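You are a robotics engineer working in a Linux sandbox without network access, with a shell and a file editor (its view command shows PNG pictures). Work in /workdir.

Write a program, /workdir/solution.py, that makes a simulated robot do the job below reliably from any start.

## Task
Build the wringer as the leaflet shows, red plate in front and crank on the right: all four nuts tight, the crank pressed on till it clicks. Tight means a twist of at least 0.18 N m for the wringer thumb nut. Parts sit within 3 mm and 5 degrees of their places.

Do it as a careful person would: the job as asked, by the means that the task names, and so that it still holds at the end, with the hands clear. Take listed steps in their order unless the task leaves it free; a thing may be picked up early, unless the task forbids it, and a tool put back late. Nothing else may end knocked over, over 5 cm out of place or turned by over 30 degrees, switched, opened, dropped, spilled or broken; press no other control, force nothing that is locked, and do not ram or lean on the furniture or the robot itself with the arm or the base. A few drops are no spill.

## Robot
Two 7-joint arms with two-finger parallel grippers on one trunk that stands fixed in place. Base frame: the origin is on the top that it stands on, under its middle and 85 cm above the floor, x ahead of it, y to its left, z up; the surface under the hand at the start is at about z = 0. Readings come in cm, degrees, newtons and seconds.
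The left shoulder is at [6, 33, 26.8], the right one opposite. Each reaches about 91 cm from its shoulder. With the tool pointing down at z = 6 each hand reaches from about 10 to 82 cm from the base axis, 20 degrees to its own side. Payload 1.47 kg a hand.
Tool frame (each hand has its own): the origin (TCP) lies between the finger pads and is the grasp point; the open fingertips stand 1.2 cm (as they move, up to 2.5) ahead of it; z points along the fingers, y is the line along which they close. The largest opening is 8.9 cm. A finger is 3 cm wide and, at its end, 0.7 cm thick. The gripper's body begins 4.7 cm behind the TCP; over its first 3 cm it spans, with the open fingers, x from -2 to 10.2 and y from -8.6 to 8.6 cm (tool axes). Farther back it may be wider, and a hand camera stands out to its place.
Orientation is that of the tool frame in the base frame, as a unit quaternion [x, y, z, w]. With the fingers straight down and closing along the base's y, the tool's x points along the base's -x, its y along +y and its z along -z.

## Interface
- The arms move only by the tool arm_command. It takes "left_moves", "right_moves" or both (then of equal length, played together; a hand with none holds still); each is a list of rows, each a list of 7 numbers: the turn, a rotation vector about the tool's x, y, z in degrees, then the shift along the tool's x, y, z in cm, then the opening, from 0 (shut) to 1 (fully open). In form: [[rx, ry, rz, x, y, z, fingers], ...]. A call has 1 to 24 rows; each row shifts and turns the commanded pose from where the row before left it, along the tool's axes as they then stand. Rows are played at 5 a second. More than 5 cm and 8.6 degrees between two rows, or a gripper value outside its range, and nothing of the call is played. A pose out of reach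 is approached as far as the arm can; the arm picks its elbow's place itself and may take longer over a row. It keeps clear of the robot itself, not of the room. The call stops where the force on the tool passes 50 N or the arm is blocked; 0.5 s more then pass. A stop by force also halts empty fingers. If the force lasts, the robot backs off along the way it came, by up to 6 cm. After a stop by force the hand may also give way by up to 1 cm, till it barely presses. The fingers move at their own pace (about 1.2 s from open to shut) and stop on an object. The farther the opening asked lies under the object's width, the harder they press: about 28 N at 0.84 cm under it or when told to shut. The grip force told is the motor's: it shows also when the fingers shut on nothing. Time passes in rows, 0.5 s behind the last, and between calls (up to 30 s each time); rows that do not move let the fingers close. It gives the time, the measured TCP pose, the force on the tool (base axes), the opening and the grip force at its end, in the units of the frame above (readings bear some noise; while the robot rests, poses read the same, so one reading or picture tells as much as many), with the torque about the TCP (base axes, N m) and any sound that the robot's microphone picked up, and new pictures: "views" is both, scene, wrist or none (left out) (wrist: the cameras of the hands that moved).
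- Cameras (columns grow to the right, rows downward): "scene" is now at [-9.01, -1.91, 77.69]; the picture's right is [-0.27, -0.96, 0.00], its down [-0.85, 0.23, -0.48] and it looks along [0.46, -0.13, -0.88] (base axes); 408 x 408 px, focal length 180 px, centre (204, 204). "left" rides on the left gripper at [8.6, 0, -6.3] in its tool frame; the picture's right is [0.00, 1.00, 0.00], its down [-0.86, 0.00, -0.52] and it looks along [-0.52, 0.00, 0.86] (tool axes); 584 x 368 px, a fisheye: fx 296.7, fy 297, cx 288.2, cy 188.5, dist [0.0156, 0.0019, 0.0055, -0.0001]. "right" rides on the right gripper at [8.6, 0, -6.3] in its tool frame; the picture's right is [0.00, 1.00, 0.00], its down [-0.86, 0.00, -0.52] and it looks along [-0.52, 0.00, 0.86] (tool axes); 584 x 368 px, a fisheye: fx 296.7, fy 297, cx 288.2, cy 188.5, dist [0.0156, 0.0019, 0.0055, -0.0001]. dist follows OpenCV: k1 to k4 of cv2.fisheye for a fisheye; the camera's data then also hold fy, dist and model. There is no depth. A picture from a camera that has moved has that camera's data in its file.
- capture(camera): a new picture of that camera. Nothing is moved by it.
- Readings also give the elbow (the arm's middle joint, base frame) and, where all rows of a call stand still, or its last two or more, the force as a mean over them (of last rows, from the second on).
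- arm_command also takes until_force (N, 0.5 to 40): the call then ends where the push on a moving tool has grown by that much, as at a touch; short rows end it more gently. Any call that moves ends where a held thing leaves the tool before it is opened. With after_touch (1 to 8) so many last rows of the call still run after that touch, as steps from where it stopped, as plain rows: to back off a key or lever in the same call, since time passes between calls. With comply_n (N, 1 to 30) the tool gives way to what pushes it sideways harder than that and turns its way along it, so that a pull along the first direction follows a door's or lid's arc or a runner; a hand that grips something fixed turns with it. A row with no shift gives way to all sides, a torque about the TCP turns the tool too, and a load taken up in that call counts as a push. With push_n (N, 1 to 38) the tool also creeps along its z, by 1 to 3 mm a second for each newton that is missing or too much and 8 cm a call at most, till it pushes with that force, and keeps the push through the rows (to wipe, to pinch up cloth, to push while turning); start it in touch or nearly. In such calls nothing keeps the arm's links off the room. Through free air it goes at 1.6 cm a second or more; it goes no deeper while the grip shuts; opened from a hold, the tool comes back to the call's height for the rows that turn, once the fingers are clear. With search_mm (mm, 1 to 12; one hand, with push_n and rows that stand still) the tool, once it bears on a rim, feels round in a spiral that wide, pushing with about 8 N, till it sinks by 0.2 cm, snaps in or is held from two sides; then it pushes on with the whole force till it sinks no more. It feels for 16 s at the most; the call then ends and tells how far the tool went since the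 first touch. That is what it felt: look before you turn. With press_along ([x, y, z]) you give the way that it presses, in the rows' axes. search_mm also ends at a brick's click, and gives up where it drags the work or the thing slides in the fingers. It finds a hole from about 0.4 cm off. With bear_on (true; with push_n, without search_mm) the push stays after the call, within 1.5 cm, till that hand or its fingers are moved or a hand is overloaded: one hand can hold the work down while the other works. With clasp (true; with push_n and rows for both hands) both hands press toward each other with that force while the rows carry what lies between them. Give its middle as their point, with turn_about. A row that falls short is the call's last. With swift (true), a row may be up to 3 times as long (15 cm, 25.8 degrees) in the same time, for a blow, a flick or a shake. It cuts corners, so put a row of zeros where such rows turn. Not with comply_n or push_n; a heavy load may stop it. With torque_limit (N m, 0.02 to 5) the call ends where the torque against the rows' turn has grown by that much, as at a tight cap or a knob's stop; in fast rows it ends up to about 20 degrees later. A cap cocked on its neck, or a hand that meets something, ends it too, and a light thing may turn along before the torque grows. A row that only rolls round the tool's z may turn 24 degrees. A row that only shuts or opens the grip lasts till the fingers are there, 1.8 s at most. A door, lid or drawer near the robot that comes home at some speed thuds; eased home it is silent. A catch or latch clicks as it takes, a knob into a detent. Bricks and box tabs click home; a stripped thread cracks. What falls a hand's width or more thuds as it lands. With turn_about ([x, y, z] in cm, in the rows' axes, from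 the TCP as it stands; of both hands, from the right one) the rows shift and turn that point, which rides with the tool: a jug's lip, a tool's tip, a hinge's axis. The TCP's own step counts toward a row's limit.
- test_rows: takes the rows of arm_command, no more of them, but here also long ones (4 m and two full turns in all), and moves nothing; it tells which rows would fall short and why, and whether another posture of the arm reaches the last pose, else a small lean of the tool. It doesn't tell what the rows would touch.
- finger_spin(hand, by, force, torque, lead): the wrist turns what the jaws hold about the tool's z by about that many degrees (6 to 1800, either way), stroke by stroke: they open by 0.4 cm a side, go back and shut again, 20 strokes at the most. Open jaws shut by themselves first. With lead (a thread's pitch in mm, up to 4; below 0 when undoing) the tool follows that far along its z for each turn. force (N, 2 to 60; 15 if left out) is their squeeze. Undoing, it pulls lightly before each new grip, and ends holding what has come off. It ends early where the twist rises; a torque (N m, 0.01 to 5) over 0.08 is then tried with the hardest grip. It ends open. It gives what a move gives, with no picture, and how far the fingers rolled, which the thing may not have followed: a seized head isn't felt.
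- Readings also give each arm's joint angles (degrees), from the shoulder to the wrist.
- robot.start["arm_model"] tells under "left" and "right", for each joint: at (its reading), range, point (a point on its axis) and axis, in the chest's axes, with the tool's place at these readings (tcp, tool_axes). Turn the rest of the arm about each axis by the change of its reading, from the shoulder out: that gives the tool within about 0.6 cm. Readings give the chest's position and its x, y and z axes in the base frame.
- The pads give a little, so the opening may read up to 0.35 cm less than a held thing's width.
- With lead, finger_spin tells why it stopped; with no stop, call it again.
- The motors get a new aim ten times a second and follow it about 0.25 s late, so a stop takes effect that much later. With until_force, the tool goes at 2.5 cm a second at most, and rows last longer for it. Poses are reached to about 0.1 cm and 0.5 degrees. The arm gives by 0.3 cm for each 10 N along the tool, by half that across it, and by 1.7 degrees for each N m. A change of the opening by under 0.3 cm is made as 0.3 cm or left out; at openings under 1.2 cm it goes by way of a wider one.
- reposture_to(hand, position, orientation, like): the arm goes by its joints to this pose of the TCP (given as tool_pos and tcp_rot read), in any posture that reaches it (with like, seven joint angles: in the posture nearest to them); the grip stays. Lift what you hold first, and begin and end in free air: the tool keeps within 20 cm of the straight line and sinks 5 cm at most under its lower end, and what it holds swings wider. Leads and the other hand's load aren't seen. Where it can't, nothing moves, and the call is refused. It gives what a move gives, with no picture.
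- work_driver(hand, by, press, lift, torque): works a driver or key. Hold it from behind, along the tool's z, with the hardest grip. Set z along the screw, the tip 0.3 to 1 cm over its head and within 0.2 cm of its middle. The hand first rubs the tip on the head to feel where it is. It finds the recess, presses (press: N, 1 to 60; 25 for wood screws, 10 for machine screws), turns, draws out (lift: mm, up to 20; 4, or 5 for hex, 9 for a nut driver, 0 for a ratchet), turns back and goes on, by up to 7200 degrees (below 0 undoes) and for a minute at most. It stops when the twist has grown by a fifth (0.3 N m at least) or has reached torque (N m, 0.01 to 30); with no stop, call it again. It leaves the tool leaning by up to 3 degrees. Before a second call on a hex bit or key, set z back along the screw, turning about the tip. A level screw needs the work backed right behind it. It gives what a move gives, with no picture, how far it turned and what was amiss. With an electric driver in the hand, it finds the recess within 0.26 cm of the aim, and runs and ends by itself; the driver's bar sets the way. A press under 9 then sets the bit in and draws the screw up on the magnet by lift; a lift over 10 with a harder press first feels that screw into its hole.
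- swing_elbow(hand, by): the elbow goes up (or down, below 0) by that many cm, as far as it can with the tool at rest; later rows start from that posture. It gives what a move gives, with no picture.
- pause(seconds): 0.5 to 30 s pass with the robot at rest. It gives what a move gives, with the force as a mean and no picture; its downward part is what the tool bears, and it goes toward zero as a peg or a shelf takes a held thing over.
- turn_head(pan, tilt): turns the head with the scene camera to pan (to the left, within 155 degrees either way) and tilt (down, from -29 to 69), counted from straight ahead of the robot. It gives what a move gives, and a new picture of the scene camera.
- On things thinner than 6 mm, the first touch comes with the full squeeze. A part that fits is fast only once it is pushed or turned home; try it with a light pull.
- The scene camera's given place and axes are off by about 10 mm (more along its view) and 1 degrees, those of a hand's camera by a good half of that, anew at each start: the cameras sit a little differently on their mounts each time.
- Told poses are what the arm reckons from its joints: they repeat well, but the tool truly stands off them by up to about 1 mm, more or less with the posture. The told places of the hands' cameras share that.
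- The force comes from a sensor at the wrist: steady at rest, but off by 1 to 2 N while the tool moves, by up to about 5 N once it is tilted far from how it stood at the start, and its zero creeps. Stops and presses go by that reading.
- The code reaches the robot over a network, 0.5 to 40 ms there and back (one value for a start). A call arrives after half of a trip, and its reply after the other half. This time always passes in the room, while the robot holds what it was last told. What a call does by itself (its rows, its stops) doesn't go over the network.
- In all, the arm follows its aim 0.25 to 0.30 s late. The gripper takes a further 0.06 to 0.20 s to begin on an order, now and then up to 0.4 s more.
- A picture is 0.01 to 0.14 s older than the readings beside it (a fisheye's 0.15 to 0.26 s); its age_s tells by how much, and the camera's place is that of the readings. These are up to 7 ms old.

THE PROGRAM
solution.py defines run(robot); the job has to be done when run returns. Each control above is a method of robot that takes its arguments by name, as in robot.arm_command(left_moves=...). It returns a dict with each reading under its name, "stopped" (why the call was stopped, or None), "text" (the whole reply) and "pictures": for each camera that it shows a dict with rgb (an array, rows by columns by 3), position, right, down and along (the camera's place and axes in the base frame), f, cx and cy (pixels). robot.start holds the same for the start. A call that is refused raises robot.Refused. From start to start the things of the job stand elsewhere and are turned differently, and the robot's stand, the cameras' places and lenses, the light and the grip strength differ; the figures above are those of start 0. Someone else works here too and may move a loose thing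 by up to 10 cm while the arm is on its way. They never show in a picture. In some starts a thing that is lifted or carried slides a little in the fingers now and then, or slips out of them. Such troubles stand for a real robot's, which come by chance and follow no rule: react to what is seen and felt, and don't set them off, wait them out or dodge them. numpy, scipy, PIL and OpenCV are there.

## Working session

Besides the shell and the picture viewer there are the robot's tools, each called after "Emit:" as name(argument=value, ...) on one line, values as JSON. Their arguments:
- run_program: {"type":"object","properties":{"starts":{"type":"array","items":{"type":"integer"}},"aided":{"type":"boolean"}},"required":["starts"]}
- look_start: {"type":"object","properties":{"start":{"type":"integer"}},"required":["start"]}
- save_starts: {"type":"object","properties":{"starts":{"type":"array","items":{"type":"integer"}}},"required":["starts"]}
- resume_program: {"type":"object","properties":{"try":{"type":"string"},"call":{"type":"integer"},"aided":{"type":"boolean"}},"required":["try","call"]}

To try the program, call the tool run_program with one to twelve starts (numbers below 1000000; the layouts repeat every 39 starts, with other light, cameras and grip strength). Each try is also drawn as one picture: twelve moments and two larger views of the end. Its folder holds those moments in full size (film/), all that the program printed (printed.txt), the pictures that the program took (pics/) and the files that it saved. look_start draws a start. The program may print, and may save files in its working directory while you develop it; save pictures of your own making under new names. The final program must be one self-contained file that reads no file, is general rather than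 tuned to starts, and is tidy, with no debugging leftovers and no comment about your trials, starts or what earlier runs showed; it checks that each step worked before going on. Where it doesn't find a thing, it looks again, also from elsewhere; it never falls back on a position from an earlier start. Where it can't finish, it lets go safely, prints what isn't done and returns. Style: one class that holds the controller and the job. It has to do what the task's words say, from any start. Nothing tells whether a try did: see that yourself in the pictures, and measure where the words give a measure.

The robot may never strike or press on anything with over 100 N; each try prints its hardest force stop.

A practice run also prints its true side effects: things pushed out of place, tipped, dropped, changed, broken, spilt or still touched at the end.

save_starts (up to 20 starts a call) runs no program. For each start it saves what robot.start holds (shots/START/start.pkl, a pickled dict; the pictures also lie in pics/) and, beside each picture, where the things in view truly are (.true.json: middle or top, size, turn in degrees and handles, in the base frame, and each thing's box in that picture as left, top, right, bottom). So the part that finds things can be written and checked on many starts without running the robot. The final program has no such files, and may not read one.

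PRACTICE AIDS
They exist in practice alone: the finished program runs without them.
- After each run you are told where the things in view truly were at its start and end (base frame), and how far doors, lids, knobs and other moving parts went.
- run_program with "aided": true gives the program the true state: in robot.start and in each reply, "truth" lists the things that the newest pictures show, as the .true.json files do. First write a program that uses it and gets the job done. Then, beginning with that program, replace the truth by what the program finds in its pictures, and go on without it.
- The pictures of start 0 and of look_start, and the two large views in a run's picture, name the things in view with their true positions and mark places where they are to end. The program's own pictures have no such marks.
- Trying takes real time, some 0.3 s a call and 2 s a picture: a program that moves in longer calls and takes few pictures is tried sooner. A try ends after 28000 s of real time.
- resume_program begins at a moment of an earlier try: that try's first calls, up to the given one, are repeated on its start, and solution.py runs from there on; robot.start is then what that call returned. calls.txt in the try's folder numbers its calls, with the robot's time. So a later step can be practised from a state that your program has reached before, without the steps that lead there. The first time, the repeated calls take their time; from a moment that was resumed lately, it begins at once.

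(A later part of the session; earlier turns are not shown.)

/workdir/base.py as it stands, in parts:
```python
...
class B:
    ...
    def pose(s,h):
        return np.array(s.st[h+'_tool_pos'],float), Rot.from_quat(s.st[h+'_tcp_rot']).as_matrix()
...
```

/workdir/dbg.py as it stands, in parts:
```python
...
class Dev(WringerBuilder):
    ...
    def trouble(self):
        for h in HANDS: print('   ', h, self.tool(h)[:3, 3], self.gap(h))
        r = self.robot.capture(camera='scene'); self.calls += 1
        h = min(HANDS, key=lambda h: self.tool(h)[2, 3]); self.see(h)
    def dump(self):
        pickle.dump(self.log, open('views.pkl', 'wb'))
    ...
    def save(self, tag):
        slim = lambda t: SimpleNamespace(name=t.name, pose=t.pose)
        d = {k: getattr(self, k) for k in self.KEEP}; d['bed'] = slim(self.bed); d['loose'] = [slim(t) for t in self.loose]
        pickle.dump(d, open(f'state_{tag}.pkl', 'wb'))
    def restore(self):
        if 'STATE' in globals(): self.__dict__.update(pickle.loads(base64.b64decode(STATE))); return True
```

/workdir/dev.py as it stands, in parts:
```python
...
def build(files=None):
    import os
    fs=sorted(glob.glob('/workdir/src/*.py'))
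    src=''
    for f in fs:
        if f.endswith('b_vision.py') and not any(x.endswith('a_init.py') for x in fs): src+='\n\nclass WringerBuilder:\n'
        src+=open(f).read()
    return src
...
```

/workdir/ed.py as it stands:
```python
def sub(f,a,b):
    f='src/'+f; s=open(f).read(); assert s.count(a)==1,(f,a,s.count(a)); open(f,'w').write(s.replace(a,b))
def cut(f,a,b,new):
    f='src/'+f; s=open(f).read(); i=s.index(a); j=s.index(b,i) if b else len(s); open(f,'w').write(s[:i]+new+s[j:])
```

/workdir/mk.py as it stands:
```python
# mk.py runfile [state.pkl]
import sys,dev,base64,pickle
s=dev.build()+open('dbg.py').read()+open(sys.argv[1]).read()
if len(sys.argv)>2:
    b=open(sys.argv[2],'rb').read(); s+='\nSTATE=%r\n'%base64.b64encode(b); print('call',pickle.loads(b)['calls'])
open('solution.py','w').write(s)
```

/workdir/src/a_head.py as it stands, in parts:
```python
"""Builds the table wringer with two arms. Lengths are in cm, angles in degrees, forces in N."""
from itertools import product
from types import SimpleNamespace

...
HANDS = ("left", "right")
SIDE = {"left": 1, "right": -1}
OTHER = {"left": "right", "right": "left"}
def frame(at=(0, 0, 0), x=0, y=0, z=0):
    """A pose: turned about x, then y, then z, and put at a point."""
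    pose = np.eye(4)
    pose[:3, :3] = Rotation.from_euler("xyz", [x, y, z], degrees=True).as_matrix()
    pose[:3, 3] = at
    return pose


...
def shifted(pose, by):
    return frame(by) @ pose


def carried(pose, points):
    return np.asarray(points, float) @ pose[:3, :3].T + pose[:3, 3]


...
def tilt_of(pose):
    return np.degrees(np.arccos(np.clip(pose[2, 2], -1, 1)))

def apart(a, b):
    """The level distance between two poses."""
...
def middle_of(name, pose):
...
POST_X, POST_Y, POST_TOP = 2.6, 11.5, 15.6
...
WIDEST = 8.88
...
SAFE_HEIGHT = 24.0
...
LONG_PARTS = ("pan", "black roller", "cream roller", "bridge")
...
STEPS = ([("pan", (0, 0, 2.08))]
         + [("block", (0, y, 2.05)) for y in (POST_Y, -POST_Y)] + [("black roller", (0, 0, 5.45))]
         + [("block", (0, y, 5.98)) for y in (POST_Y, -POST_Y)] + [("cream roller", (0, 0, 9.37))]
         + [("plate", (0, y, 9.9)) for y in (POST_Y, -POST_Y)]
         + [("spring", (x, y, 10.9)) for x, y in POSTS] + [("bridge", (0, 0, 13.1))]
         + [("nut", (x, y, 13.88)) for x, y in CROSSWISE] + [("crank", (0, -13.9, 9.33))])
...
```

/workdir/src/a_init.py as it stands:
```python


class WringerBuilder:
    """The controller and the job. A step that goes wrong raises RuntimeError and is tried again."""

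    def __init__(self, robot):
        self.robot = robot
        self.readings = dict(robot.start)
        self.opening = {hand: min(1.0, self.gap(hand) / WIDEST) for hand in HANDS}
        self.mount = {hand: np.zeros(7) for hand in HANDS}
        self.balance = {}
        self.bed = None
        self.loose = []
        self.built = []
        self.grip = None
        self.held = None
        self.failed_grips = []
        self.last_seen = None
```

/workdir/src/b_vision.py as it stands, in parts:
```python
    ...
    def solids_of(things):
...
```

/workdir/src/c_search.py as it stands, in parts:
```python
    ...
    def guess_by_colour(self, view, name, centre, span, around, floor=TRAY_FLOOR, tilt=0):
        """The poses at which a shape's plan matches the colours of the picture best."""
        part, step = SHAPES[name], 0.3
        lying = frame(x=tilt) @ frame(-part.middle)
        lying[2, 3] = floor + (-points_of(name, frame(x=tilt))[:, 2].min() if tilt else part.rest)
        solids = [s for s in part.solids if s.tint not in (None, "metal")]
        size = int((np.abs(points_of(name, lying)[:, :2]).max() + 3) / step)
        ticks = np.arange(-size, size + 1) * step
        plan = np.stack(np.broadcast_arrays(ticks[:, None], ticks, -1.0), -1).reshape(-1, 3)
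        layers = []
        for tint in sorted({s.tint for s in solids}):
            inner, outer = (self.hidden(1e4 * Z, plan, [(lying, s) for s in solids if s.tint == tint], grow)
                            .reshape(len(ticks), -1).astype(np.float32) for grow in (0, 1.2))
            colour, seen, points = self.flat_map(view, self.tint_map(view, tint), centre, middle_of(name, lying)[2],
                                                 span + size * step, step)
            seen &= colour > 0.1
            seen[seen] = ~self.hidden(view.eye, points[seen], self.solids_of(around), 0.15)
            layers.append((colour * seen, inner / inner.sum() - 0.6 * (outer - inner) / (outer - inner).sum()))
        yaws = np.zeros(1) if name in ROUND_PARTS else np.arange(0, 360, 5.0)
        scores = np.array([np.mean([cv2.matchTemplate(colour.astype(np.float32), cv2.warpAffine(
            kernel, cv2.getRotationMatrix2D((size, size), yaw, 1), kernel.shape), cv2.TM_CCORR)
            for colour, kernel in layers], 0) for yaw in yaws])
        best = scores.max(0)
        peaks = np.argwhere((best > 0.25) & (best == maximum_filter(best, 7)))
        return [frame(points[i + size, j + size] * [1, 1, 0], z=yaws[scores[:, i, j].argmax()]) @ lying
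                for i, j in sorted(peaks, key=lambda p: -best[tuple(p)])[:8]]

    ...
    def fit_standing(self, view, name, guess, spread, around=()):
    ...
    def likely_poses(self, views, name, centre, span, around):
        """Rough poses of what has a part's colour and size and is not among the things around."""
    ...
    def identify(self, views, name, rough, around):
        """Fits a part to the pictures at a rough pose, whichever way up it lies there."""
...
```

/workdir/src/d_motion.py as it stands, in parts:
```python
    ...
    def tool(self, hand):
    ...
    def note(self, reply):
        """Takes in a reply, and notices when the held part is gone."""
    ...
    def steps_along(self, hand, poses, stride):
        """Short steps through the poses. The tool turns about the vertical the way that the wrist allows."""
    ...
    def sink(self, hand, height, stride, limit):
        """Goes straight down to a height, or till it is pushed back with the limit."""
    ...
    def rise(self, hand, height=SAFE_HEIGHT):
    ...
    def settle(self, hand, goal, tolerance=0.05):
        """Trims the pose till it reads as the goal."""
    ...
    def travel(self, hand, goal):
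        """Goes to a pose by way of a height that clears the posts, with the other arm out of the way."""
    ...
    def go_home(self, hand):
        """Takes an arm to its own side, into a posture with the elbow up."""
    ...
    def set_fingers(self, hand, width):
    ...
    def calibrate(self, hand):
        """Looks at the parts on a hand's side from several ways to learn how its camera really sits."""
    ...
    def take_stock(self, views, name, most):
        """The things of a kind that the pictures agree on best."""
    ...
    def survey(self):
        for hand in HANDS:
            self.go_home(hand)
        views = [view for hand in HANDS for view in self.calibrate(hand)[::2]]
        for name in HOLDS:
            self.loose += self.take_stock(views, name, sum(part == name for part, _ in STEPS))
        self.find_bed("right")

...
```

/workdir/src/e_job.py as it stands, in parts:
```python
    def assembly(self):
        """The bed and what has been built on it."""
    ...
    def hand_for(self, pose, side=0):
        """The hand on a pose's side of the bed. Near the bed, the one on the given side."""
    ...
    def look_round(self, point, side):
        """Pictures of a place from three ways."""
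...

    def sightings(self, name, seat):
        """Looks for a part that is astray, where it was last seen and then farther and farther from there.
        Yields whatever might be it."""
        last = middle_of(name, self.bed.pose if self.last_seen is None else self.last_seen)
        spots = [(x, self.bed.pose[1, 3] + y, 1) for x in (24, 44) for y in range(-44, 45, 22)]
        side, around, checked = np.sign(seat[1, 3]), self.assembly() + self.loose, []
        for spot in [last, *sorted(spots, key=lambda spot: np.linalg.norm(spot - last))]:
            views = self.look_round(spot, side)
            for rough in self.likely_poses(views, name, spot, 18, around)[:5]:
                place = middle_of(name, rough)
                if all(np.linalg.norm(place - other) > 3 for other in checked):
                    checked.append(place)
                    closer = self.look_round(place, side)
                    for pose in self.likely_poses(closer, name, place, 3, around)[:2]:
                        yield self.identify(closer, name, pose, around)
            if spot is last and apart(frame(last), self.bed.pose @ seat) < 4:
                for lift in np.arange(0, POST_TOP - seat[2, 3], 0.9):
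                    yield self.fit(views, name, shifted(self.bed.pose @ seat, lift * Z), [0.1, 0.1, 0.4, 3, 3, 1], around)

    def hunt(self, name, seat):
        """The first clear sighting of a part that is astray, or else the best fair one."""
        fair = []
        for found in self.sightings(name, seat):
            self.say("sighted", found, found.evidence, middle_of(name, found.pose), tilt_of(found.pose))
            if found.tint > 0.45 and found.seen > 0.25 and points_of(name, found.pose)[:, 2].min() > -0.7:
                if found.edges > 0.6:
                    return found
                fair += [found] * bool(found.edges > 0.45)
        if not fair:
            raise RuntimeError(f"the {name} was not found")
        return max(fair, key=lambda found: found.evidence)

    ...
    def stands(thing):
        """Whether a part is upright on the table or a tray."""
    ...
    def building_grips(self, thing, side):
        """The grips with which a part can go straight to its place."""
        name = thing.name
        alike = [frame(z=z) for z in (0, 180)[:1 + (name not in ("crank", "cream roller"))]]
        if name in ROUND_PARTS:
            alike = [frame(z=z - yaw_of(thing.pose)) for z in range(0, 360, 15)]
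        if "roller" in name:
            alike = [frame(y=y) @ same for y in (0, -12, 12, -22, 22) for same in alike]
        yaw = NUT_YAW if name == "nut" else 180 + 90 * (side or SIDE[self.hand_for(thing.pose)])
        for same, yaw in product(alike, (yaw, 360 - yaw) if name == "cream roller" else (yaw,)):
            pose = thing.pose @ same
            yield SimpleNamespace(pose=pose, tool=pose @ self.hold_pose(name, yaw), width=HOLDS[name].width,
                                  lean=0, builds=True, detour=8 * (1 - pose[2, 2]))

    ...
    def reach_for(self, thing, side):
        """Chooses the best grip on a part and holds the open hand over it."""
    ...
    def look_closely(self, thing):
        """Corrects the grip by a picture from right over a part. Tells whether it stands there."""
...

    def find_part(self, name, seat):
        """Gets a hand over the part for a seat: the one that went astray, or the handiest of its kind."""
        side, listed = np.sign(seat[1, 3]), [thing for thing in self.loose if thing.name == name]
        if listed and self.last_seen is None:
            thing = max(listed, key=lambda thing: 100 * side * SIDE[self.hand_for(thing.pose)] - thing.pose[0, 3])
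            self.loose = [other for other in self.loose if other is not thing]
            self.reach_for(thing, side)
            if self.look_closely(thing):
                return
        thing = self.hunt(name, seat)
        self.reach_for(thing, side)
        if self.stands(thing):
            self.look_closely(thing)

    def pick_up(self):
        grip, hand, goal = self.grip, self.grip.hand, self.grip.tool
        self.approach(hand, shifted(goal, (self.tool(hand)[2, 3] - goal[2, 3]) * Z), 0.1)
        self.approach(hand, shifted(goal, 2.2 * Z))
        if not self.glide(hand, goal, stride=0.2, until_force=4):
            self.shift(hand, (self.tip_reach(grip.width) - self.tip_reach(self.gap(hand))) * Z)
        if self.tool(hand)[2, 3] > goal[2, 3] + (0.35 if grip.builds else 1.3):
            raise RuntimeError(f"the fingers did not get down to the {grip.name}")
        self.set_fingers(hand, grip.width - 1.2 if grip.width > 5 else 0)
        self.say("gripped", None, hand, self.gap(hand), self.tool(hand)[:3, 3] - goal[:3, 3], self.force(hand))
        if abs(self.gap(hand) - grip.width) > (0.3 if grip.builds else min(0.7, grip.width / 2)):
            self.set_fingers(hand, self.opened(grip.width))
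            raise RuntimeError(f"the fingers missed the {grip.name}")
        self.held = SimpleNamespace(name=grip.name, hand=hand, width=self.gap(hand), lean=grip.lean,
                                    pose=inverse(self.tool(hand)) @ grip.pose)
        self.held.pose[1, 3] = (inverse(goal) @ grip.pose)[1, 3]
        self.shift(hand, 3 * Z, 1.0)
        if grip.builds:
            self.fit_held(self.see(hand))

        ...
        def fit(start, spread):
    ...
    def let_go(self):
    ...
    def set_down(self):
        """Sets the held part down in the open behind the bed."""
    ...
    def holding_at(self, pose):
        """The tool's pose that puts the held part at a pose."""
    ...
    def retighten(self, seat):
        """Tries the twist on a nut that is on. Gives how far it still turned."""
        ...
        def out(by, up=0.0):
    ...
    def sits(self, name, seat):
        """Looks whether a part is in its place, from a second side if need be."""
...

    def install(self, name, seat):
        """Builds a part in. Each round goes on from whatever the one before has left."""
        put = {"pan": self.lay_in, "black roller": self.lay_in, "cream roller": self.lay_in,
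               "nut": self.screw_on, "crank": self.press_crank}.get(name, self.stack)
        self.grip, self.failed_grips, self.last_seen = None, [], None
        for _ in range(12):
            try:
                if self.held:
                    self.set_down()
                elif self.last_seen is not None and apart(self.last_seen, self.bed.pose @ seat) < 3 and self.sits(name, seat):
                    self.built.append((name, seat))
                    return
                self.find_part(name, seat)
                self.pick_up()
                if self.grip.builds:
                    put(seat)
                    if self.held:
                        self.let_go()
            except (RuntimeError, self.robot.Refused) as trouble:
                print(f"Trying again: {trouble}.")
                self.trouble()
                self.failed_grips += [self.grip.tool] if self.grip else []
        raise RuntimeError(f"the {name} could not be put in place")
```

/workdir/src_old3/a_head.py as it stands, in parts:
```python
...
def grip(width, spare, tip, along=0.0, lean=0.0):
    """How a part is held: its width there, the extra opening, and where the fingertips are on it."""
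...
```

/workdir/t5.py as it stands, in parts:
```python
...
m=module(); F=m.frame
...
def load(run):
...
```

```bash
cd /workdir && python - <<'E'
from ed import *
sub('e_job.py','detour=8 * (1 - pose[2, 2]))','detour=tilt_of(pose) / 6)')
E
cat > t17.py <<'E'
# offline survey stock
from t5 import *
for run in sys.argv[2:]:
    w,vs,L=load(run); st=pickle.load(open(f'runs/{run}/state_0.pkl','rb'))
    n=sum(l['call']<=st['calls'] and l['bed'] is None for l in L)
    views=[]
    for h in m.HANDS:
        idx=[i for i in range(n) if L[i]['h']==h]
        idx=idx[:9] if run.startswith('018') else idx[1:10]
        views+=[vs[i] for i in idx[::2]]
    t0=time.time(); out=[]
    for name in (m.HOLDS if sys.argv[1]=='all' else sys.argv[1].split(',')):
        need=sum(p==name for p,_ in m.STEPS); got=w.take_stock(views,name,need)
        out.append(f'{name} {len(got)}/{need} e{min([g.edges for g in got],default=0):.2f} t{min([g.tint for g in got],default=0):.2f}')
    print(run,n,f'{time.time()-t0:.0f}s',out)
E
python t16.py | grep -v '\[\]'; python t17.py 'black roller' 018_start40 018_start42 018_start43 018_start44 018_start45 018_start47 018_start48 018_start49 018_start50 019_start1 019_start3 019_start7 019_start9 019_start11 019_start13 019_start15 019_start30 019_start46
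```

```text
018_start43 2s ['black roller:MISSING']
019_start46 2s ['black roller:MISSING']
018_start40 20 3s ['black roller 1/1 e0.92 t1.00']
018_start42 20 2s ['black roller 1/1 e0.83 t1.00']
018_start43 20 2s ['black roller 0/1 e0.00 t0.00']
018_start44 20 3s ['black roller 1/1 e0.82 t1.00']
018_start45 20 3s ['black roller 1/1 e0.83 t1.00']
018_start47 20 2s ['black roller 1/1 e0.86 t1.00']
018_start48 20 2s ['black roller 1/1 e0.87 t0.98']
018_start49 20 2s ['black roller 1/1 e0.89 t1.00']
018_start50 20 3s ['black roller 1/1 e0.96 t1.00']
019_start1 23 3s ['black roller 1/1 e0.81 t1.00']
019_start3 23 2s ['black roller 1/1 e0.89 t0.99']
019_start7 23 2s ['black roller 1/1 e0.94 t1.00']
019_start9 23 2s ['black roller 1/1 e0.93 t1.00']
019_start11 22 3s ['black roller 1/1 e0.90 t1.00']
019_start13 22 2s ['black roller 1/1 e0.93 t1.00']
019_start15 23 2s ['black roller 1/1 e0.81 t1.00']
019_start30 22 3s ['black roller 1/1 e0.87 t0.96']
019_start46 23 3s ['black roller 1/1 e0.94 t0.95']
```

```bash
cd /workdir && cat > t18.py <<'E'
from t5 import *
w,vs,L=load('018_start43')
for i in list(range(0,9))+[18,19]:
    v=vs[i]; c=v.eye-v.axes[:,2]*v.eye[2]/v.axes[2,2]
    gs=w.guess_by_colour(v,'black roller',c,26,())
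    print(i,c.round(0),[(f.pose[:2,3].round(1),round(f.edges,2),round(float(f.tint),2),round(f.seen,2)) for f in (w.fit_standing(v,'black roller',g,0.8) for g in gs[:3])])
E
python t18.py; python sv.py runs/018_start43/views.pkl v/a.png 0.8 3 0 1 2 3 4 5 6 7 8
```

```text
0 [32. 33.  0.] [(array([36.6,  7.5]), np.float64(0.87), 0.98, np.float64(1.0)), (array([17., 11.]), np.float64(0.42), 0.0, np.float64(0.11)), (array([ 9.2, 12.2]), 0.0, 0.0, 0.0)]
1 [33. 26.  0.] [(array([55.9, 45.5]), np.float64(0.34), 0.78, np.float64(0.78)), (array([ 7.8, 44.9]), np.float64(0.5), 0.97, np.float64(0.8)), (array([ 9.9, 21.8]), 0.0, 0.0, 0.0)]
2 [36. 25.  0.] [(array([36.5,  7.5]), np.float64(0.92), 0.98, np.float64(0.7)), (array([54.1, 39.1]), 0.0, 0.0, 0.0), (array([52. , 39.6]), np.float64(0.45), 0.0, np.float64(0.24))]
3 [39. 24.  0.] [(array([17.7, 40.7]), 0.0, 0.0, 0.0), (array([58.5, 41.3]), np.float64(0.0), 0.0, np.float64(0.19)), (array([19.5, 38.9]), 0.0, 0.0, 0.0)]
4 [33. 21.  0.] [(array([16.3, 38.5]), np.float64(0.02), 0.0, np.float64(0.15)), (array([21.5,  2.9]), np.float64(0.34), 0.86, np.float64(0.48)), (array([18.2,  0.1]), np.float64(0.14), 0.0, np.float64(0.12))]
5 [38. 21.  0.] [(array([16.9, -4.7]), 0.0, 0.0, 0.0), (array([18.4, 42.6]), np.float64(0.69), 0.0, np.float64(0.13)), (array([26. , 34.6]), np.float64(0.2), 0.0, np.float64(0.3))]
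6 [38. 19.  0.] [(array([17.8, 21. ]), np.float64(0.27), 0.0, np.float64(0.3)), (array([18. , 19.5]), np.float64(0.0), 0.0, np.float64(0.18)), (array([37.6, -7. ]), 0.0, 0.0, 0.0)]
7 [41. 18.  0.] [(array([67. , -2.4]), 0.0, 0.0, 0.0), (array([27.9,  4.2]), np.float64(0.18), 0.0, np.float64(0.17)), (array([55.9,  5.3]), np.float64(0.17), 0.0, np.float64(0.22))]
8 [41. 17.  0.] [(array([60.7,  3. ]), np.float64(0.25), 0.0, np.float64(0.24)), (array([57.1,  2.8]), np.float64(0.42), 0.0, np.float64(0.38)), (array([62.5, -8.3]), 0.0, 0.0, 0.0)]
18 [ 30. -10.  -0.] [(array([14.7, 12.1]), np.float64(0.08), 0.0, np.float64(0.14)), (array([ 14. , -31.8]), np.float64(0.05), 0.0, np.float64(0.12)), (array([36.5,  7.5]), np.float64(0.84), 0.9, np.float64(0.93))]
19 [33. -6.  0.] [(array([47.1, 11. ]), np.float64(0.25), 0.94, np.float64(0.49)), (array([6.8, 7.9]), 0.0, 0.0, 0.0), (array([49.4, 19.3]), 0.0, 0.0, 0.0)]
```

View /workdir/v/a.png

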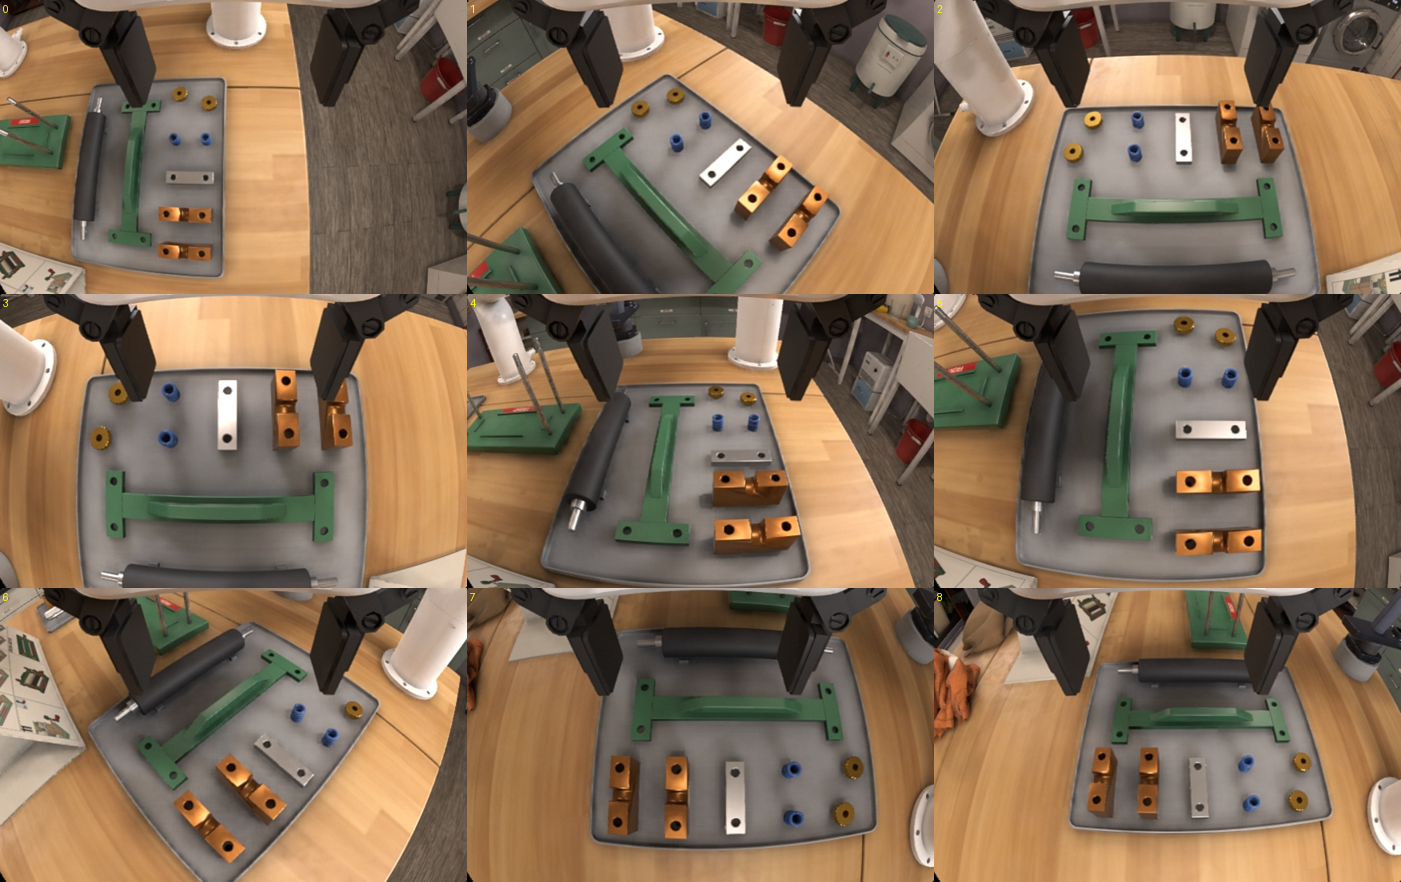

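```bash
cd /workdir && python - <<'E'
from ed import *
sub('c_search.py','points[seen], self.solids_of(around), 0.15)','points[seen], view.fingers + self.solids_of(around), 0.15)')
sub('d_motion.py','self.calibrate(hand)[::2]]','self.calibrate(hand)]')
E
sed -i 's/idx\[::2\]/idx/' t17.py; (python t17.py all 018_start40 018_start43 018_start48 019_start1 019_start46 & python t17.py all 018_start42 018_start49 019_start9 019_start13 019_start15; wait)
```

```text
018_start40 20 96s ['pan 1/1 e0.95 t1.00', 'block 4/4 e0.97 t0.90', 'black roller 1/1 e0.92 t1.00', 'cream roller 1/1 e0.84 t0.95', 'plate 2/2 e1.00 t1.00', 'spring 4/4 e0.99 t0.98', 'bridge 1/1 e0.94 t0.97', 'nut 4/4 e0.97 t0.93', 'crank 1/1 e0.94 t0.82']
018_start43 20 99s ['pan 1/1 e0.96 t1.00', 'block 4/4 e0.96 t0.85', 'black roller 1/1 e0.87 t0.98', 'cream roller 1/1 e0.94 t0.72', 'plate 2/2 e0.99 t1.00', 'spring 4/4 e0.99 t1.00', 'bridge 1/1 e0.98 t0.98', 'nut 4/4 e0.99 t0.95', 'crank 1/1 e0.94 t0.89']
018_start48 20 93s ['pan 1/1 e0.94 t1.00', 'block 4/4 e0.96 t0.94', 'black roller 1/1 e0.89 t0.96', 'cream roller 1/1 e0.93 t0.76', 'plate 2/2 e0.99 t1.00', 'spring 4/4 e0.97 t0.99', 'bridge 1/1 e0.90 t1.00', 'nut 4/4 e0.99 t0.99', 'crank 1/1 e0.93 t0.81']
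019_start1 23 108s ['pan 1/1 e0.95 t0.99', 'block 4/4 e0.98 t0.94', 'black roller 1/1 e0.81 t1.00', 'cream roller 1/1 e0.86 t0.81', 'plate 2/2 e1.00 t1.00', 'spring 4/4 e0.98 t0.98', 'bridge 1/1 e0.95 t0.90', 'nut 4/4 e0.99 t0.96', 'crank 1/1 e0.92 t0.80']
019_start46 23 104s ['pan 1/1 e0.96 t1.00', 'block 4/4 e0.98 t0.88', 'black roller 1/1 e0.94 t0.95', 'cream roller 1/1 e0.92 t0.90', 'plate 2/2 e1.00 t1.00', 'spring 4/4 e0.99 t0.88', 'bridge 1/1 e0.97 t0.98', 'nut 4/4 e0.99 t0.97', 'crank 1/1 e0.95 t0.83']
018_start42 20 95s ['pan 1/1 e0.95 t1.00', 'block 4/4 e0.98 t0.86', 'black roller 1/1 e0.83 t1.00', 'cream roller 1/1 e0.89 t0.51', 'plate 2/2 e1.00 t1.00', 'spring 4/4 e0.98 t0.96', 'bridge 1/1 e0.94 t0.98', 'nut 4/4 e0.98 t0.94', 'crank 1/1 e0.96 t0.97']
018_start49 20 104s ['pan 1/1 e0.95 t1.00', 'block 4/4 e0.98 t0.81', 'black roller 1/1 e0.89 t1.00', 'cream roller 1/1 e0.87 t0.77', 'plate 2/2 e1.00 t1.00', 'spring 4/4 e0.99 t0.98', 'bridge 1/1 e0.95 t0.96', 'nut 4/4 e0.99 t0.92', 'crank 1/1 e0.95 t0.95']
019_start9 23 103s ['pan 1/1 e0.94 t0.99', 'block 4/4 e0.98 t0.73', 'black roller 1/1 e0.93 t1.00', 'cream roller 1/1 e0.93 t0.29', 'plate 2/2 e1.00 t1.00', 'spring 4/4 e0.99 t0.93', 'bridge 1/1 e0.97 t0.97', 'nut 4/4 e0.99 t0.94', 'crank 1/1 e0.92 t0.90']
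019_start13 22 99s ['pan 1/1 e0.95 t1.00', 'block 4/4 e0.99 t0.74', 'black roller 1/1 e0.92 t1.00', 'cream roller 1/1 e0.93 t0.83', 'plate 2/2 e1.00 t1.00', 'spring 4/4 e0.97 t0.95', 'bridge 1/1 e0.97 t0.97', 'nut 4/4 e0.99 t0.97', 'crank 1/1 e0.92 t0.81']
019_start15 23 99s ['pan 1/1 e0.94 t0.88', 'block 4/4 e0.97 t0.97', 'black roller 1/1 e0.81 t1.00', 'cream roller 1/1 e0.91 t0.80', 'plate 2/2 e0.99 t1.00', 'spring 4/4 e0.99 t0.99', 'bridge 1/1 e0.94 t0.98', 'nut 4/4 e0.95 t0.98', 'crank 1/1 e0.95 t0.97']
```

```bash
cd /workdir && python st.py 018 placed; grep -h "Trying\|unfinished" runs/018_*/log.txt | sort | uniq -c; cat runs/018_start44/log.txt | sed -n 1,400p | cut -c1-170 | grep -A14 "== 14\|== 18"
```

```text
placed black roller 9 mean [ 0.04  0.01 -0.14  0.33  0.01 -0.07] sd [0.03 0.04 0.1  0.26 0.01 0.16] e [0.69 0.71 0.78] h [0. 0.] t [0.64 0.67] ['start48:35', 'start40:35']
placed block 36 mean [ 0.    0.01  0.02 -0.3  -0.05 -0.05] sd [0.04 0.05 0.07 0.83 0.33 0.26] e [0.8  0.89 0.95] h [0.62 0.9 ] t [0.78 0.85] ['start47:27', 'start42:27']
placed bridge 9 mean [-0.03 -0.07  0.02 -0.03  0.27 -0.  ] sd [0.06 0.06 0.03 0.12 0.56 0.24] e [0.73 0.76 0.85] h [0.35 0.41] t [0.95 0.97] ['start42:88', 'start44:75']
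placed crank 8 mean [-0.01 -0.04  0.04 -0.04 -0.22 -0.24] sd [0.04 0.04 0.02 0.15 1.39 0.48] e [0.56 0.59 0.69] h [0. 0.] t [0.7  0.71] ['start50:102', 'start44:100']
placed cream roller 9 mean [ 0.06 -0.01 -0.06 -0.18  0.    0.11] sd [0.04 0.04 0.06 0.32 0.01 0.18] e [0.68 0.71 0.75] h [0. 0.] t [1. 1.] ['start50:47', 'start48:47']
placed nut 40 mean [ 0.    0.02  0.02 -0.45 -0.08  0.  ] sd [0.02 0.04 0.04 0.57 0.49 0.  ] e [0.55 0.63 0.78] h [0.  0.1] t [0.1  0.33] ['start48:84', 'start47:90']
placed pan 9 mean [-0.   -0.02  0.    0.19 -0.06  0.02] sd [0.03 0.05 0.07 0.47 0.19 0.15] e [0.69 0.73 0.81] h [0. 0.] t [1. 1.] ['start50:23', 'start49:23']
placed plate 18 mean [ 0.03  0.03  0.04 -0.79  0.1   0.01] sd [0.05 0.06 0.07 1.01 0.39 0.46] e [0.89 0.93 0.96] h [0.86 0.86] t [0.96 0.99] ['start49:52', 'start45:57']
placed spring 36 mean [ 0.01  0.01 -0.09  0.12  0.05  0.  ] sd [0.03 0.03 0.09 1.22 0.56 0.  ] e [0.58 0.68 0.78] h [0.45 0.45] t [0.94 0.99] ['start48:63', 'start45:77']
      1 Trying again: a nut did not get tight.
      1 Trying again: the black roller did not go down into its place.
      2 Trying again: the fingers missed the block.
      1 Trying again: the fingers missed the plate.
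      1 Trying again: the fingers missed the spring.
      1 Trying again: the nut slipped out of the fingers.
      1 Trying again: the plate slipped out of the fingers.
      2 Trying again: the right hand met something on its way.
      1 unfinished the nut could not be put in place
== 14 nut (-2.6, -11.5, 13.88) call 475 t 939.0 real 1227
 [481|v76] found [ 0. -0. -0. -0. -0.  0.] e0.93 h1.00 t1.00 s1.00 [ 0.04 -0.04 -0.  ]
 [485|v76] gripped  right 2.68 [-0.01  0.    0.02]
 [487|v77] in hand [ 0.01  0.02 -0.02  0.01 -0.06  0.  ] e0.73 h0.58 t0.99 s0.74 0.8 [ 0.04  0.03 -0.05] [ 0.24 -0.07 -0.  ]
 [490|v78] in hand [-0.    0.   -0.04 -0.06  0.24  0.  ] e0.94 h0.84 t0.90 s0.73 0.86 [ 0.16 -0.01 -0.16] [ 0.9  -1.09 -0.  ]
 [490|v78] bed [-0.04 -0.02  0.02  0.   -0.    0.26] e0.94 h0.00 t1.00 s0.36
 [496|v78] enter  -0.63 [ 0.  -0.1 -0.1]
 [497|v78] thread  -0.16 [ 0.7 -0.4 -0.6]
 [498|v78] spun  1130.0 7 [ 29.61 -24.91  17.37] -3.32 None
 [499|v78] spun  900.0 6 [ 29.63 -24.91  17.04] -4.13 None
   [stop] 500 the twist at the wrist rose to the torque asked for
 [500|v78] spun  146.0 3 [ 29.62 -24.89  17.  ] 54.77 the twist at the wrist rose to the torque asked for
 [503|v79] bed [ 0.03  0.06 -0.04  0.03 -0.02 -0.2 ] e0.78 h0.00 t0.50 s0.54
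 [503|v79] placed [-0.01 -0.03 -0.01 -0.13 -0.18  0.  ] e0.92 h1.00 t0.91 s0.92
== 15 nut (2.6, 11.5, 13.88) call 503 t 1137.2 real 1650
--
== 18 crank (0, -13.9, 9.33) call 631 t 1845.1 real 2878
 [635|v96] found [-0.   -0.    0.   -0.   -0.01 -0.01] e0.76 h0.00 t0.84 s1.00 [ 0.1   0.06 -0.  ]
 [639|v96] gripped  right 2.2 [-0.02  0.01  0.04]
 [641|v97] in hand [-0.02  0.01 -0.07  0.03  0.11  0.01] e0.66 h0.00 t0.65 s0.61 0.66 [ 0.    0.01 -0.08] [-0.5  -0.17 -0.01]
 [644|v98] in hand [-0.04  0.01 -0.05  0.13 -0.03 -0.03] e0.57 h0.00 t0.62 s0.63 0.59 [-0.02  0.01 -0.06] [-0.56 -0.34  0.03]
 [644|v98] stub [ 0.15 -0.09  0.    0.   -0.    0.  ] e0.82 h0.00 t0.00 s1.00
 [647|v99] in hand [ 0.   -0.02 -0.07  0.   -0.08  0.09] e0.58 h0.00 t0.68 s0.59 0.58 [ 0.03 -0.03 -0.09] [ 0.1 -0.1 -0.3]
 [650|v99] crank entry  True [ 0.01 -0.52 -0.03] [-0.2 -0.4  0.1]
   [text] 659 heard: snap
 [659|v99] pressed  snap [-0.05  0.21 -0.01] [  0.8 -14.5  -1.3]
 [664|v100] bed [-0.03  0.06 -0.01  0.   -0.    0.21] e0.75 h0.00 t0.84 s0.22
 [664|v100] placed [ 0.02 -0.07  0.05  0.05  2.83  0.22] e0.61 h0.00 t0.79 s1.00
```

```bash
cd /workdir && for s in 40 42 43 44 45 48 49 50; do echo "start $s"; sed -n '/== 17/,/== 18/p' runs/018_start$s/log.txt | grep spun | awk '{printf "%s(%s) ", $3,$4}'; echo; done; tail -5 runs/018_start44/printed.txt; grep -n "finger_spin" runs/018_start44/calls.txt | tail -6
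```

```text
start 40
1120.0(7) 900.0(6) 132.0(4) 53.0(2) 10.0(2) 1.0(2) 223.0(5) 
start 42
1120.0(7) 910.0(6) 146.0(3) 222.0(4) 21.0(2) 1.0(2) 1.0(2) 
start 43
1130.0(7) 900.0(6) 182.0(4) 1.0(2) 21.0(2) 0.0(2) 20.0(2) 
start 44
1130.0(7) 900.0(6) 147.0(3) 1.0(2) 47.0(2) 1.0(2) 1.0(2) 
start 45
950.0(6) 900.0(6) 900.0(6) 890.0(6) 900.0(6) 
start 48
1130.0(7) 890.0(6) 134.0(4) 48.0(2) 22.0(2) 1.0(2) 1.0(2) 
start 49
1130.0(7) 900.0(6) 147.0(3) 10.0(2) 1.0(2) 17.0(2) 1.0(2) 
start 50
1120.0(7) 900.0(6) 147.0(3) 1.0(2) 1.0(2) 2.0(2) 223.0(4) 
built 19 real 2967 []
586:586 1708.0 s finger_spin
587:587 1734.2 s finger_spin
599:599 1763.9 s finger_spin
608:608 1794.0 s finger_spin
618:618 1816.1 s finger_spin
630:630 1844.2 s finger_spin
```

```bash
cd /workdir && sed -n '/== 17/,$p' runs/018_start45/log.txt | cut -c1-190; cat runs/018_start45/printed.txt | tail; sed -n '/== 14/,/== 17/p' runs/018_start45/log.txt | grep "spun\|thread\|==" | cut -c1-150
```

```text
== 17 nut (2.6, -11.5, 13.88) call 611 t 1618.3 real 2471
 [617|v94] found [-0. -0. -0. -0. -0.  0.] e0.94 h1.00 t0.99 s1.00 [-0.09 -0.02 -0.  ]
 [625|v94] gripped  right 2.68 [-0.11 -0.01 -0.03]
 [627|v95] in hand [ 0.02  0.01 -0.01  0.02  0.02  0.  ] e0.77 h0.71 t0.98 s0.72 0.78 [ 0.07  0.01 -0.05] [ 0.32 -0.2  -0.  ]
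   [stop] 628 stopped in row 14 (right hand): the held thing left the tool
   [text] 628 heard: thud
Trying again: the nut slipped out of the fingers.
    left [37.02 45.99 32.03] 4.05
    right [ 29.58 -37.63  24.09] 0.0
 [633|v97] hunt  nut [ 29.68 -37.58   1.  ] 1
 [637|v98] found [-0.  0.  0. -0.  0. -0.] e0.58 h1.00 t0.91 s1.00 [-0.08 -0.06  0.  ]
 [642|v98] gripped  right 2.64 [ 0.02 -0.01  0.01]
 [644|v99] in hand [ 0.    0.01 -0.05 -0.   -0.29 -0.  ] e0.47 h0.76 t0.86 s0.71 0.51 [ 0.74  0.01 -0.67] [-0.45  0.47 -0.  ]
 [647|v100] in hand [ 0.   -0.01 -0.05  0.02 -0.18 -0.  ] e0.50 h0.82 t0.85 s0.71 0.54 [ 0.58  0.01 -0.55] [-1.16  1.16 -0.01]
 [647|v100] bed [-0.15 -0.02 -0.    0.01  0.01  0.7 ] e0.83 h0.00 t0.90 s0.25
 [651|v100] enter  -0.62 [-0.5 -0.2  0.3]
 [652|v100] thread  -0.42 [-0.4  0.1  0.1]
 [653|v100] spun  950.0 6 [ 32.52 -24.36  16.95] -2.98 None
 [654|v100] spun  900.0 6 [ 32.54 -24.35  16.87] -4.25 None
 [655|v100] spun  900.0 6 [ 32.49 -24.28  16.94] -5.04 None
 [656|v100] spun  890.0 6 [ 32.52 -24.34  16.91] 4.01 None
 [657|v100] spun  900.0 6 [ 32.46 -24.31  17.02] 2.87 None
Trying again: a nut did not get tight.
    left [37.01 46.   32.02] 4.05
    right [ 32.46 -24.31  17.02] 3.8
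 [663|v102] hunt  nut [ 32.51 -24.38   1.  ] 0
 [666|v103] hunt  nut [ 32.51 -24.38   1.  ] 0
 [669|v104] hunt  nut [ 32.51 -24.38   1.  ] 1
Trying again: the right hand met something on its way.
    left [37.01 46.   32.02] 4.05
    right [ 29.4  -30.1   12.22] 3.8
Trying again: the right hand met something on its way.
    left [37.01 46.   32.02] 4.05
    right [ 29.42 -30.09  12.21] 3.8
unfinished the nut could not be put in place
built 17 real 3280 ['Trying again: the fingers missed the block.', 'Trying again: the nut slipped out of the fingers.', 'Trying again: a nut did not get tight.', 'Trying again: the right hand met something on its way.', 'Trying again: the right hand met something on its way.', 'unfinished the nut could not be put in place']
== 14 nut (-2.6, -11.5, 13.88) call 516 t 1008.5 real 1329
 [539|v84] thread  -0.1 [0.4 0.2 0.7]
 [540|v84] spun  1100.0 7 [ 27.3  -24.53  17.45] 25.65 None
 [541|v84] spun  930.0 6 [ 27.32 -24.47  17.1 ] -4.82 None
 [542|v84] spun  146.0 3 [ 27.34 -24.48  17.06] 54.26 the twist at the wrist rose to the torque asked for
== 15 nut (2.6, 11.5, 13.88) call 545 t 1208.2 real 1799
 [572|v88] thread  -0.09 [ 1.  -1.2 -0.3]
 [573|v88] spun  1160.0 7 [31.78 -1.38 17.47] 326.54 None
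 [574|v88] spun  890.0 6 [31.75 -1.34 17.3 ] -23.54 None
 [575|v88] spun  122.0 3 [31.73 -1.37 17.27] 55.8 the twist at the wrist rose to the torque asked for
== 16 nut (-2.6, 11.5, 13.88) call 579 t 1416.3 real 2152
 [604|v92] thread  -0.12 [0.1 0.3 0.8]
 [605|v92] spun  1160.0 7 [26.56 -1.55 17.31] 326.54 None
 [606|v92] spun  900.0 6 [26.54 -1.5  17.05] 326.28 None
 [607|v92] spun  146.0 3 [26.52 -1.51 16.98] 41.94 the twist at the wrist rose to the torque asked for
== 17 nut (2.6, -11.5, 13.88) call 611 t 1618.3 real 2471
```

```bash
cd /workdir && tail -n2 runs/017_*/printed.txt runs/019_start1/printed.txt runs/016*/printed.txt; grep "^==" runs/017_start2/log.txt; grep "^==" runs/018_start44/log.txt; nproc; free -g
```

```text
==> runs/017_start2/printed.txt <==
built 0 real 1282 ['Trying again: the pan slipped out of the fingers.', 'Trying again: no pan was found.', 'Trying again: no pan was found.', 'Trying again: no pan was found.', 'unfinished the pan could not be put in place']

==> runs/017_start21/printed.txt <==
built 13 real 1500 ['Trying again: the fingers missed the plate.', 'Trying again: the left hand met something on its way.', 'Trying again: the left hand met something on its way.', 'Trying again: the left hand met something on its way.', 'Trying again: the left hand met something on its way.', 'unfinished the bridge could not be put in place']

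==> runs/017_start30/printed.txt <==
built 13 real 1951 ['Trying again: the spring stuck on the posts.', 'Trying again: the right hand met something on its way.', 'Trying again: the spring stuck on the posts.', 'Trying again: the bed was not found.', 'Trying again: the bed was not found.', 'Trying again: the bed was not found.']

==> runs/019_start1/printed.txt <==
real 830 ['trouble plate the fingers missed the plate', 'trouble spring the fingers did not get down to the spring', 'trouble spring the fingers did not get down to the spring']

==> runs/016_start12/printed.txt <==
7 [-0.14  0.55  0.04] [-0.28 -7.09  1.92] [-0.34, 0.17, 0.11] 2.19
8 [-0.12  0.54  0.03] [-1.87 -2.55  2.3 ] [-0.26, 0.2, 0.11] 2.19
== 0 pan (0, 0, 2.08) call 59 t 159.6 real 203
== 0 pan (0, 0, 2.08) call 59 t 168.3 real 261
== 1 block (0, 11.5, 2.05) call 87 t 221.9 real 326
== 2 block (0, -11.5, 2.05) call 117 t 274.4 real 390
== 3 black roller (0, 0, 5.45) call 147 t 333.3 real 463
== 4 block (0, 11.5, 5.98) call 175 t 393.7 real 528
== 5 block (0, -11.5, 5.98) call 205 t 444.2 real 586
== 6 cream roller (0, 0, 9.37) call 237 t 504.2 real 666
== 7 plate (0, 11.5, 9.9) call 264 t 553.0 real 717
== 8 plate (0, -11.5, 9.9) call 290 t 605.0 real 778
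== 9 spring (-2.6, -11.5, 10.9) call 323 t 665.7 real 866
== 10 spring (-2.6, 11.5, 10.9) call 353 t 716.5 real 934
== 11 spring (2.6, -11.5, 10.9) call 382 t 770.3 real 990
== 12 spring (2.6, 11.5, 10.9) call 414 t 825.2 real 1053
== 13 bridge (0, 0, 13.1) call 447 t 881.0 real 1116
== 14 nut (-2.6, -11.5, 13.88) call 475 t 939.0 real 1227
== 15 nut (2.6, 11.5, 13.88) call 503 t 1137.2 real 1650
== 16 nut (-2.6, 11.5, 13.88) call 533 t 1340.4 real 1980
== 17 nut (2.6, -11.5, 13.88) call 565 t 1543.3 real 2317
== 18 crank (0, -13.9, 9.33) call 631 t 1845.1 real 2878
2
               total        used        free      shared  buff/cache   available
Mem:               3           0           3           0           0           3
Swap:              0           0           0
```

```bash
cd /workdir && python - <<'E'
from ed import *
cut('e_job.py','    def sightings(self','    def hunt(self','''    def sightings(self, name, seat):
        """Looks for a part that is astray, where it was last seen and then farther and farther from there.
        Yields whatever might be it."""
        last = middle_of(name, self.bed.pose if self.last_seen is None else self.last_seen)
        spots = [(x, self.bed.pose[1, 3] + y, 1) for x in (24, 44) for y in range(-44, 45, 22)]
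        side, around, checked = np.sign(seat[1, 3]), self.assembly() + self.loose, []
        for spot in [last, *sorted(spots, key=lambda spot: np.linalg.norm(spot - last))]:
            views = self.look_round(spot, side)
            if spot is last and apart(frame(last), self.bed.pose @ seat) < 4:
                on_posts = [shifted(self.bed.pose @ seat, lift * Z) for lift in np.arange(0, POST_TOP - seat[2, 3], 0.9)]
                yield max((self.fit(views, name, pose, [0.1, 0.1, 0.4, 3, 3, 1], around) for pose in on_posts),
                          key=lambda found: found.evidence * found.tint)
            for rough in self.likely_poses(views, name, spot, 18, around)[:5]:
                place = middle_of(name, rough)
                if all(np.linalg.norm(place - other) > 3 for other in checked):
                    checked.append(place)
                    closer = self.look_round(place, side)
                    for pose in self.likely_poses(closer, name, place, 3, around)[:2]:
                        yield self.identify(closer, name, pose, around)

''')
cut('e_job.py','    def find_part(self','    def pick_up(self','''    def find_part(self, name, seat):
        """Gets a hand over the part for a seat: the one that went astray, or the handiest of its kind.
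        Gives False if it is found to be in its seat already."""
        side, listed = np.sign(seat[1, 3]), [thing for thing in self.loose if thing.name == name]
        if listed and self.last_seen is None:
            thing = max(listed, key=lambda thing: 100 * side * SIDE[self.hand_for(thing.pose)] - thing.pose[0, 3])
            self.loose = [other for other in self.loose if other is not thing]
            self.reach_for(thing, side)
            if self.look_closely(thing):
                return True
        thing = self.hunt(name, seat)
        if np.linalg.norm(thing.pose[:3, 3] - carried(self.bed.pose, seat[:3, 3])) < 0.4:
            return False
        self.reach_for(thing, side)
        if self.stands(thing):
            self.look_closely(thing)
        return True

''')
cut('e_job.py','    def install(self',None,'''    def advance(self, name, seat):
        """Takes a part one stage further from wherever it is. Tells whether it is known to be in place:
        by its look, or for a nut by its twist and for the crank by its click."""
        if self.held:
            self.set_down()
        elif self.last_seen is not None and apart(self.last_seen, self.bed.pose @ seat) < 3 and self.sits(name, seat):
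            return True
        if not self.find_part(name, seat):
            return True
        self.pick_up()
        if not self.grip.builds:
            return False
        ways = {"pan": self.lay_in, "black roller": self.lay_in, "cream roller": self.lay_in,
                "nut": self.screw_on, "crank": self.press_crank}
        ways.get(name, self.stack)(seat)
        if self.held:
            self.let_go()
        return name in ("nut", "crank")

    def install(self, name, seat):
        self.grip, self.failed_grips, self.last_seen = None, [], None
        for _ in range(12):
            try:
                if self.advance(name, seat):
                    self.built.append((name, seat))
                    return
            except self.troubles as trouble:
                print(f"Trying again: {trouble}.")
                self.trouble()
                self.failed_grips += [self.grip.tool] if self.grip else []
        raise RuntimeError(f"the {name} could not be put in place")

    def tighten_all(self):
        """Goes round the nuts till none turns any further."""
        turned = np.inf
        for _ in range(4):
            try:
                turned = max(self.retighten(seat) for name, seat in self.built if name == "nut")
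            except self.troubles as trouble:
                print(f"Trying again: {trouble}.")
            if turned < 30:
                return
        if turned == np.inf:
            raise RuntimeError("the nuts could not all be tightened")

    def stand_down(self):
        """Sets down whatever is still held and takes both hands clear."""
        with suppress(*self.troubles):
            if self.held:
                self.set_down()
        with suppress(*self.troubles):
            if self.held:
                self.let_go()
        for hand in HANDS:
            with suppress(*self.troubles):
                self.go_home(hand)

    def build(self):
        try:
            if self.bed is None:
                self.survey()
            for name, place in STEPS[len(self.built):]:
                if name == "crank":
                    self.tighten_all()
                self.install(name, frame(place))
            print("The wringer is built.")
        except self.troubles as trouble:
            missing = ", ".join(name for name, _ in STEPS[len(self.built):])
            print(f"Not finished: {trouble}. Still to be fitted: {missing}.")
        finally:
            self.stand_down()
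''')
sub('a_head.py','from itertools import product\n','from contextlib import suppress\nfrom itertools import product\n')
sub('a_init.py','        self.readings = dict(robot.start)\n','        self.troubles = (RuntimeError, robot.Refused)\n        self.readings = dict(robot.start)\n')
E
cat > x2.py <<'E'
import sys, traceback
class Job(Dev):
    def install(self, name, seat):
        k = len(self.built); self.save(k); print(f'== {k} {name} {seat[:3, 3]} call {self.calls} t {self.readings["time"]} real {time.time() - self.t0:.0f}')
        super().install(name, seat)
def run(robot):
    out = sys.stdout; sys.stdout = open('log.txt', 'w', buffering=1)
    w = Job(robot); w.t0 = time.time(); w.restore()
    try:
        w.build()
    except Exception:
        print(traceback.format_exc())
    finally:
        w.dump(); sys.stdout.close(); sys.stdout = out
        print('built', len(w.built), 'real', round(time.time() - w.t0), [l.strip()[14:60] for l in open('log.txt') if l.startswith(('Trying', 'Not fin', 'Trace'))][:6])
E
cat > x5.py <<'E'
import sys, traceback
class Job(Dev):
    drop = False
    def truth(self, name):
        r = self.robot.capture(camera='scene'); self.calls += 1; key = {'nut': 'nut', 'crank': 'crank'}.get(name, name)
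        pickle.dump((self.calls, r.get('truth'), r['pictures']['scene']['rgb']), open(f'truth_{self.calls}.pkl', 'wb'))
    def let_fall(self, seat):
        hand, name = self.held.hand, self.held.name
        goal = self.holding_at(self.bed.pose @ frame((8 * (name in LONG_PARTS), 0, 0)) @ shifted(seat, (POST_TOP + 3 - seat[2, 3]) * Z))
        other = OTHER[hand]; self.go_home(other)
        here = self.tool(hand); height = max(SAFE_HEIGHT, min(here[2, 3], goal[2, 3]))
        steps = self.steps_along(hand, [here] + [shifted(p, max(0, height - p[2, 3]) * Z) for p in (here, goal)], 3.5)
        k = self.rng.integers(2, len(steps) + 1); wide = min(1.0, (self.held.width + 1.5) / WIDEST); held, self.held = self.held, None
        rows = [[*map(float, s), self.opening[hand] if i < k - 1 else wide] for i, s in enumerate((steps + [np.zeros(6)] * 3)[:k + 2])]
        for first in range(0, len(rows), 24): self.note(self.robot.arm_command(**{f'{hand}_moves': rows[first:first + 24]}))
        self.set_fingers(hand, 0); self.last_seen = self.tool(hand) @ held.pose
        print('dropped', name, k, len(steps), self.last_seen[:3, 3], 'call', self.calls)
    def trial(self, name, side):
        seats = [p for n, p in STEPS if n == name and p[1] * side >= 0 or n == name == 'crank']; seat = frame(seats[self.rng.integers(len(seats))])
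        self.grip, self.failed_grips, self.last_seen = None, [], None; t0 = time.time()
        print(f'== {name} {side} call {self.calls} real {time.time() - self.t0:.0f}')
        home = None; result = 'gave up'
        for r in range(9):
            try:
                if self.held: self.set_down()
                self.find_part(name, seat); self.pick_up()
                if self.grip.builds and home is None:
                    home = self.grip; self.let_fall(seat); self.tag = f'{name}{side}'; self.state = self.calls; self.save2(f'{name[:5]}{side}', seat)
                elif self.grip.builds:
                    result = 'ok'; break
            except self.troubles as e:
                print('Trying again:', e); self.trouble(); self.failed_grips += [self.grip.tool] if self.grip else []
                if 'not found' in str(e): result = 'not found'; break
        print('RESULT', name, side, result, r, f'{time.time() - t0:.0f}s'); self.results.append(f'{name[:3]}{r}' + ('' if result == 'ok' else '!'))
        try:
            if self.held and self.held.hand == home.hand and result == 'ok':
                goal = home.tool if name not in ('cream roller',) else self.holding_at(home.pose)
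                self.travel(home.hand, shifted(goal, 5 * Z)); self.settle(home.hand, shifted(goal, Z), 0.1); self.sink(home.hand, goal[2, 3] - 0.5, 0.12, 3); self.let_go(); self.rise(home.hand)
            elif self.held: self.set_down()
            if result == 'ok': self.loose.append(SimpleNamespace(name=name, pose=self.last_seen))
        except self.troubles as e:
            print('harness trouble', e); self.held = None
        return result == 'ok'
    def save2(self, tag, seat):
        self.seat = seat; self.KEEP = Dev.KEEP + ('last_seen', 'seat'); self.save(tag)
def run(robot):
    out = sys.stdout; sys.stdout = open('log.txt', 'w', buffering=1)
    w = Job(robot); w.t0 = time.time(); w.results = []
    w.rng = rng = np.random.default_rng(int(abs(robot.start['pictures']['scene']['position'][0]) * 1000) + SEED)
    try:
        w.survey(); print(len(w.loose), 'parts', w.bed.pose[:3, 3], time.time() - w.t0); w.save(0)
        for name, side in PLAN(rng):
            w.trial(name, side); w.dump()
        w.stand_down()
    except Exception:
        print(traceback.format_exc())
    finally:
        w.dump(); sys.stdout.close(); sys.stdout = out
        print('real', round(time.time() - w.t0), w.results, [l.strip()[:60] for l in open('log.txt') if l.startswith(('harness', 'Trace'))][:6])
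SEED = 0
def PLAN(rng):
    s = lambda: int(rng.choice([-1, 1]))
    return [('block', s()), ('spring', s()), ('nut', s())]
E
python mk.py x5.py && python -c "import solution"
```

```text
(no output)
```

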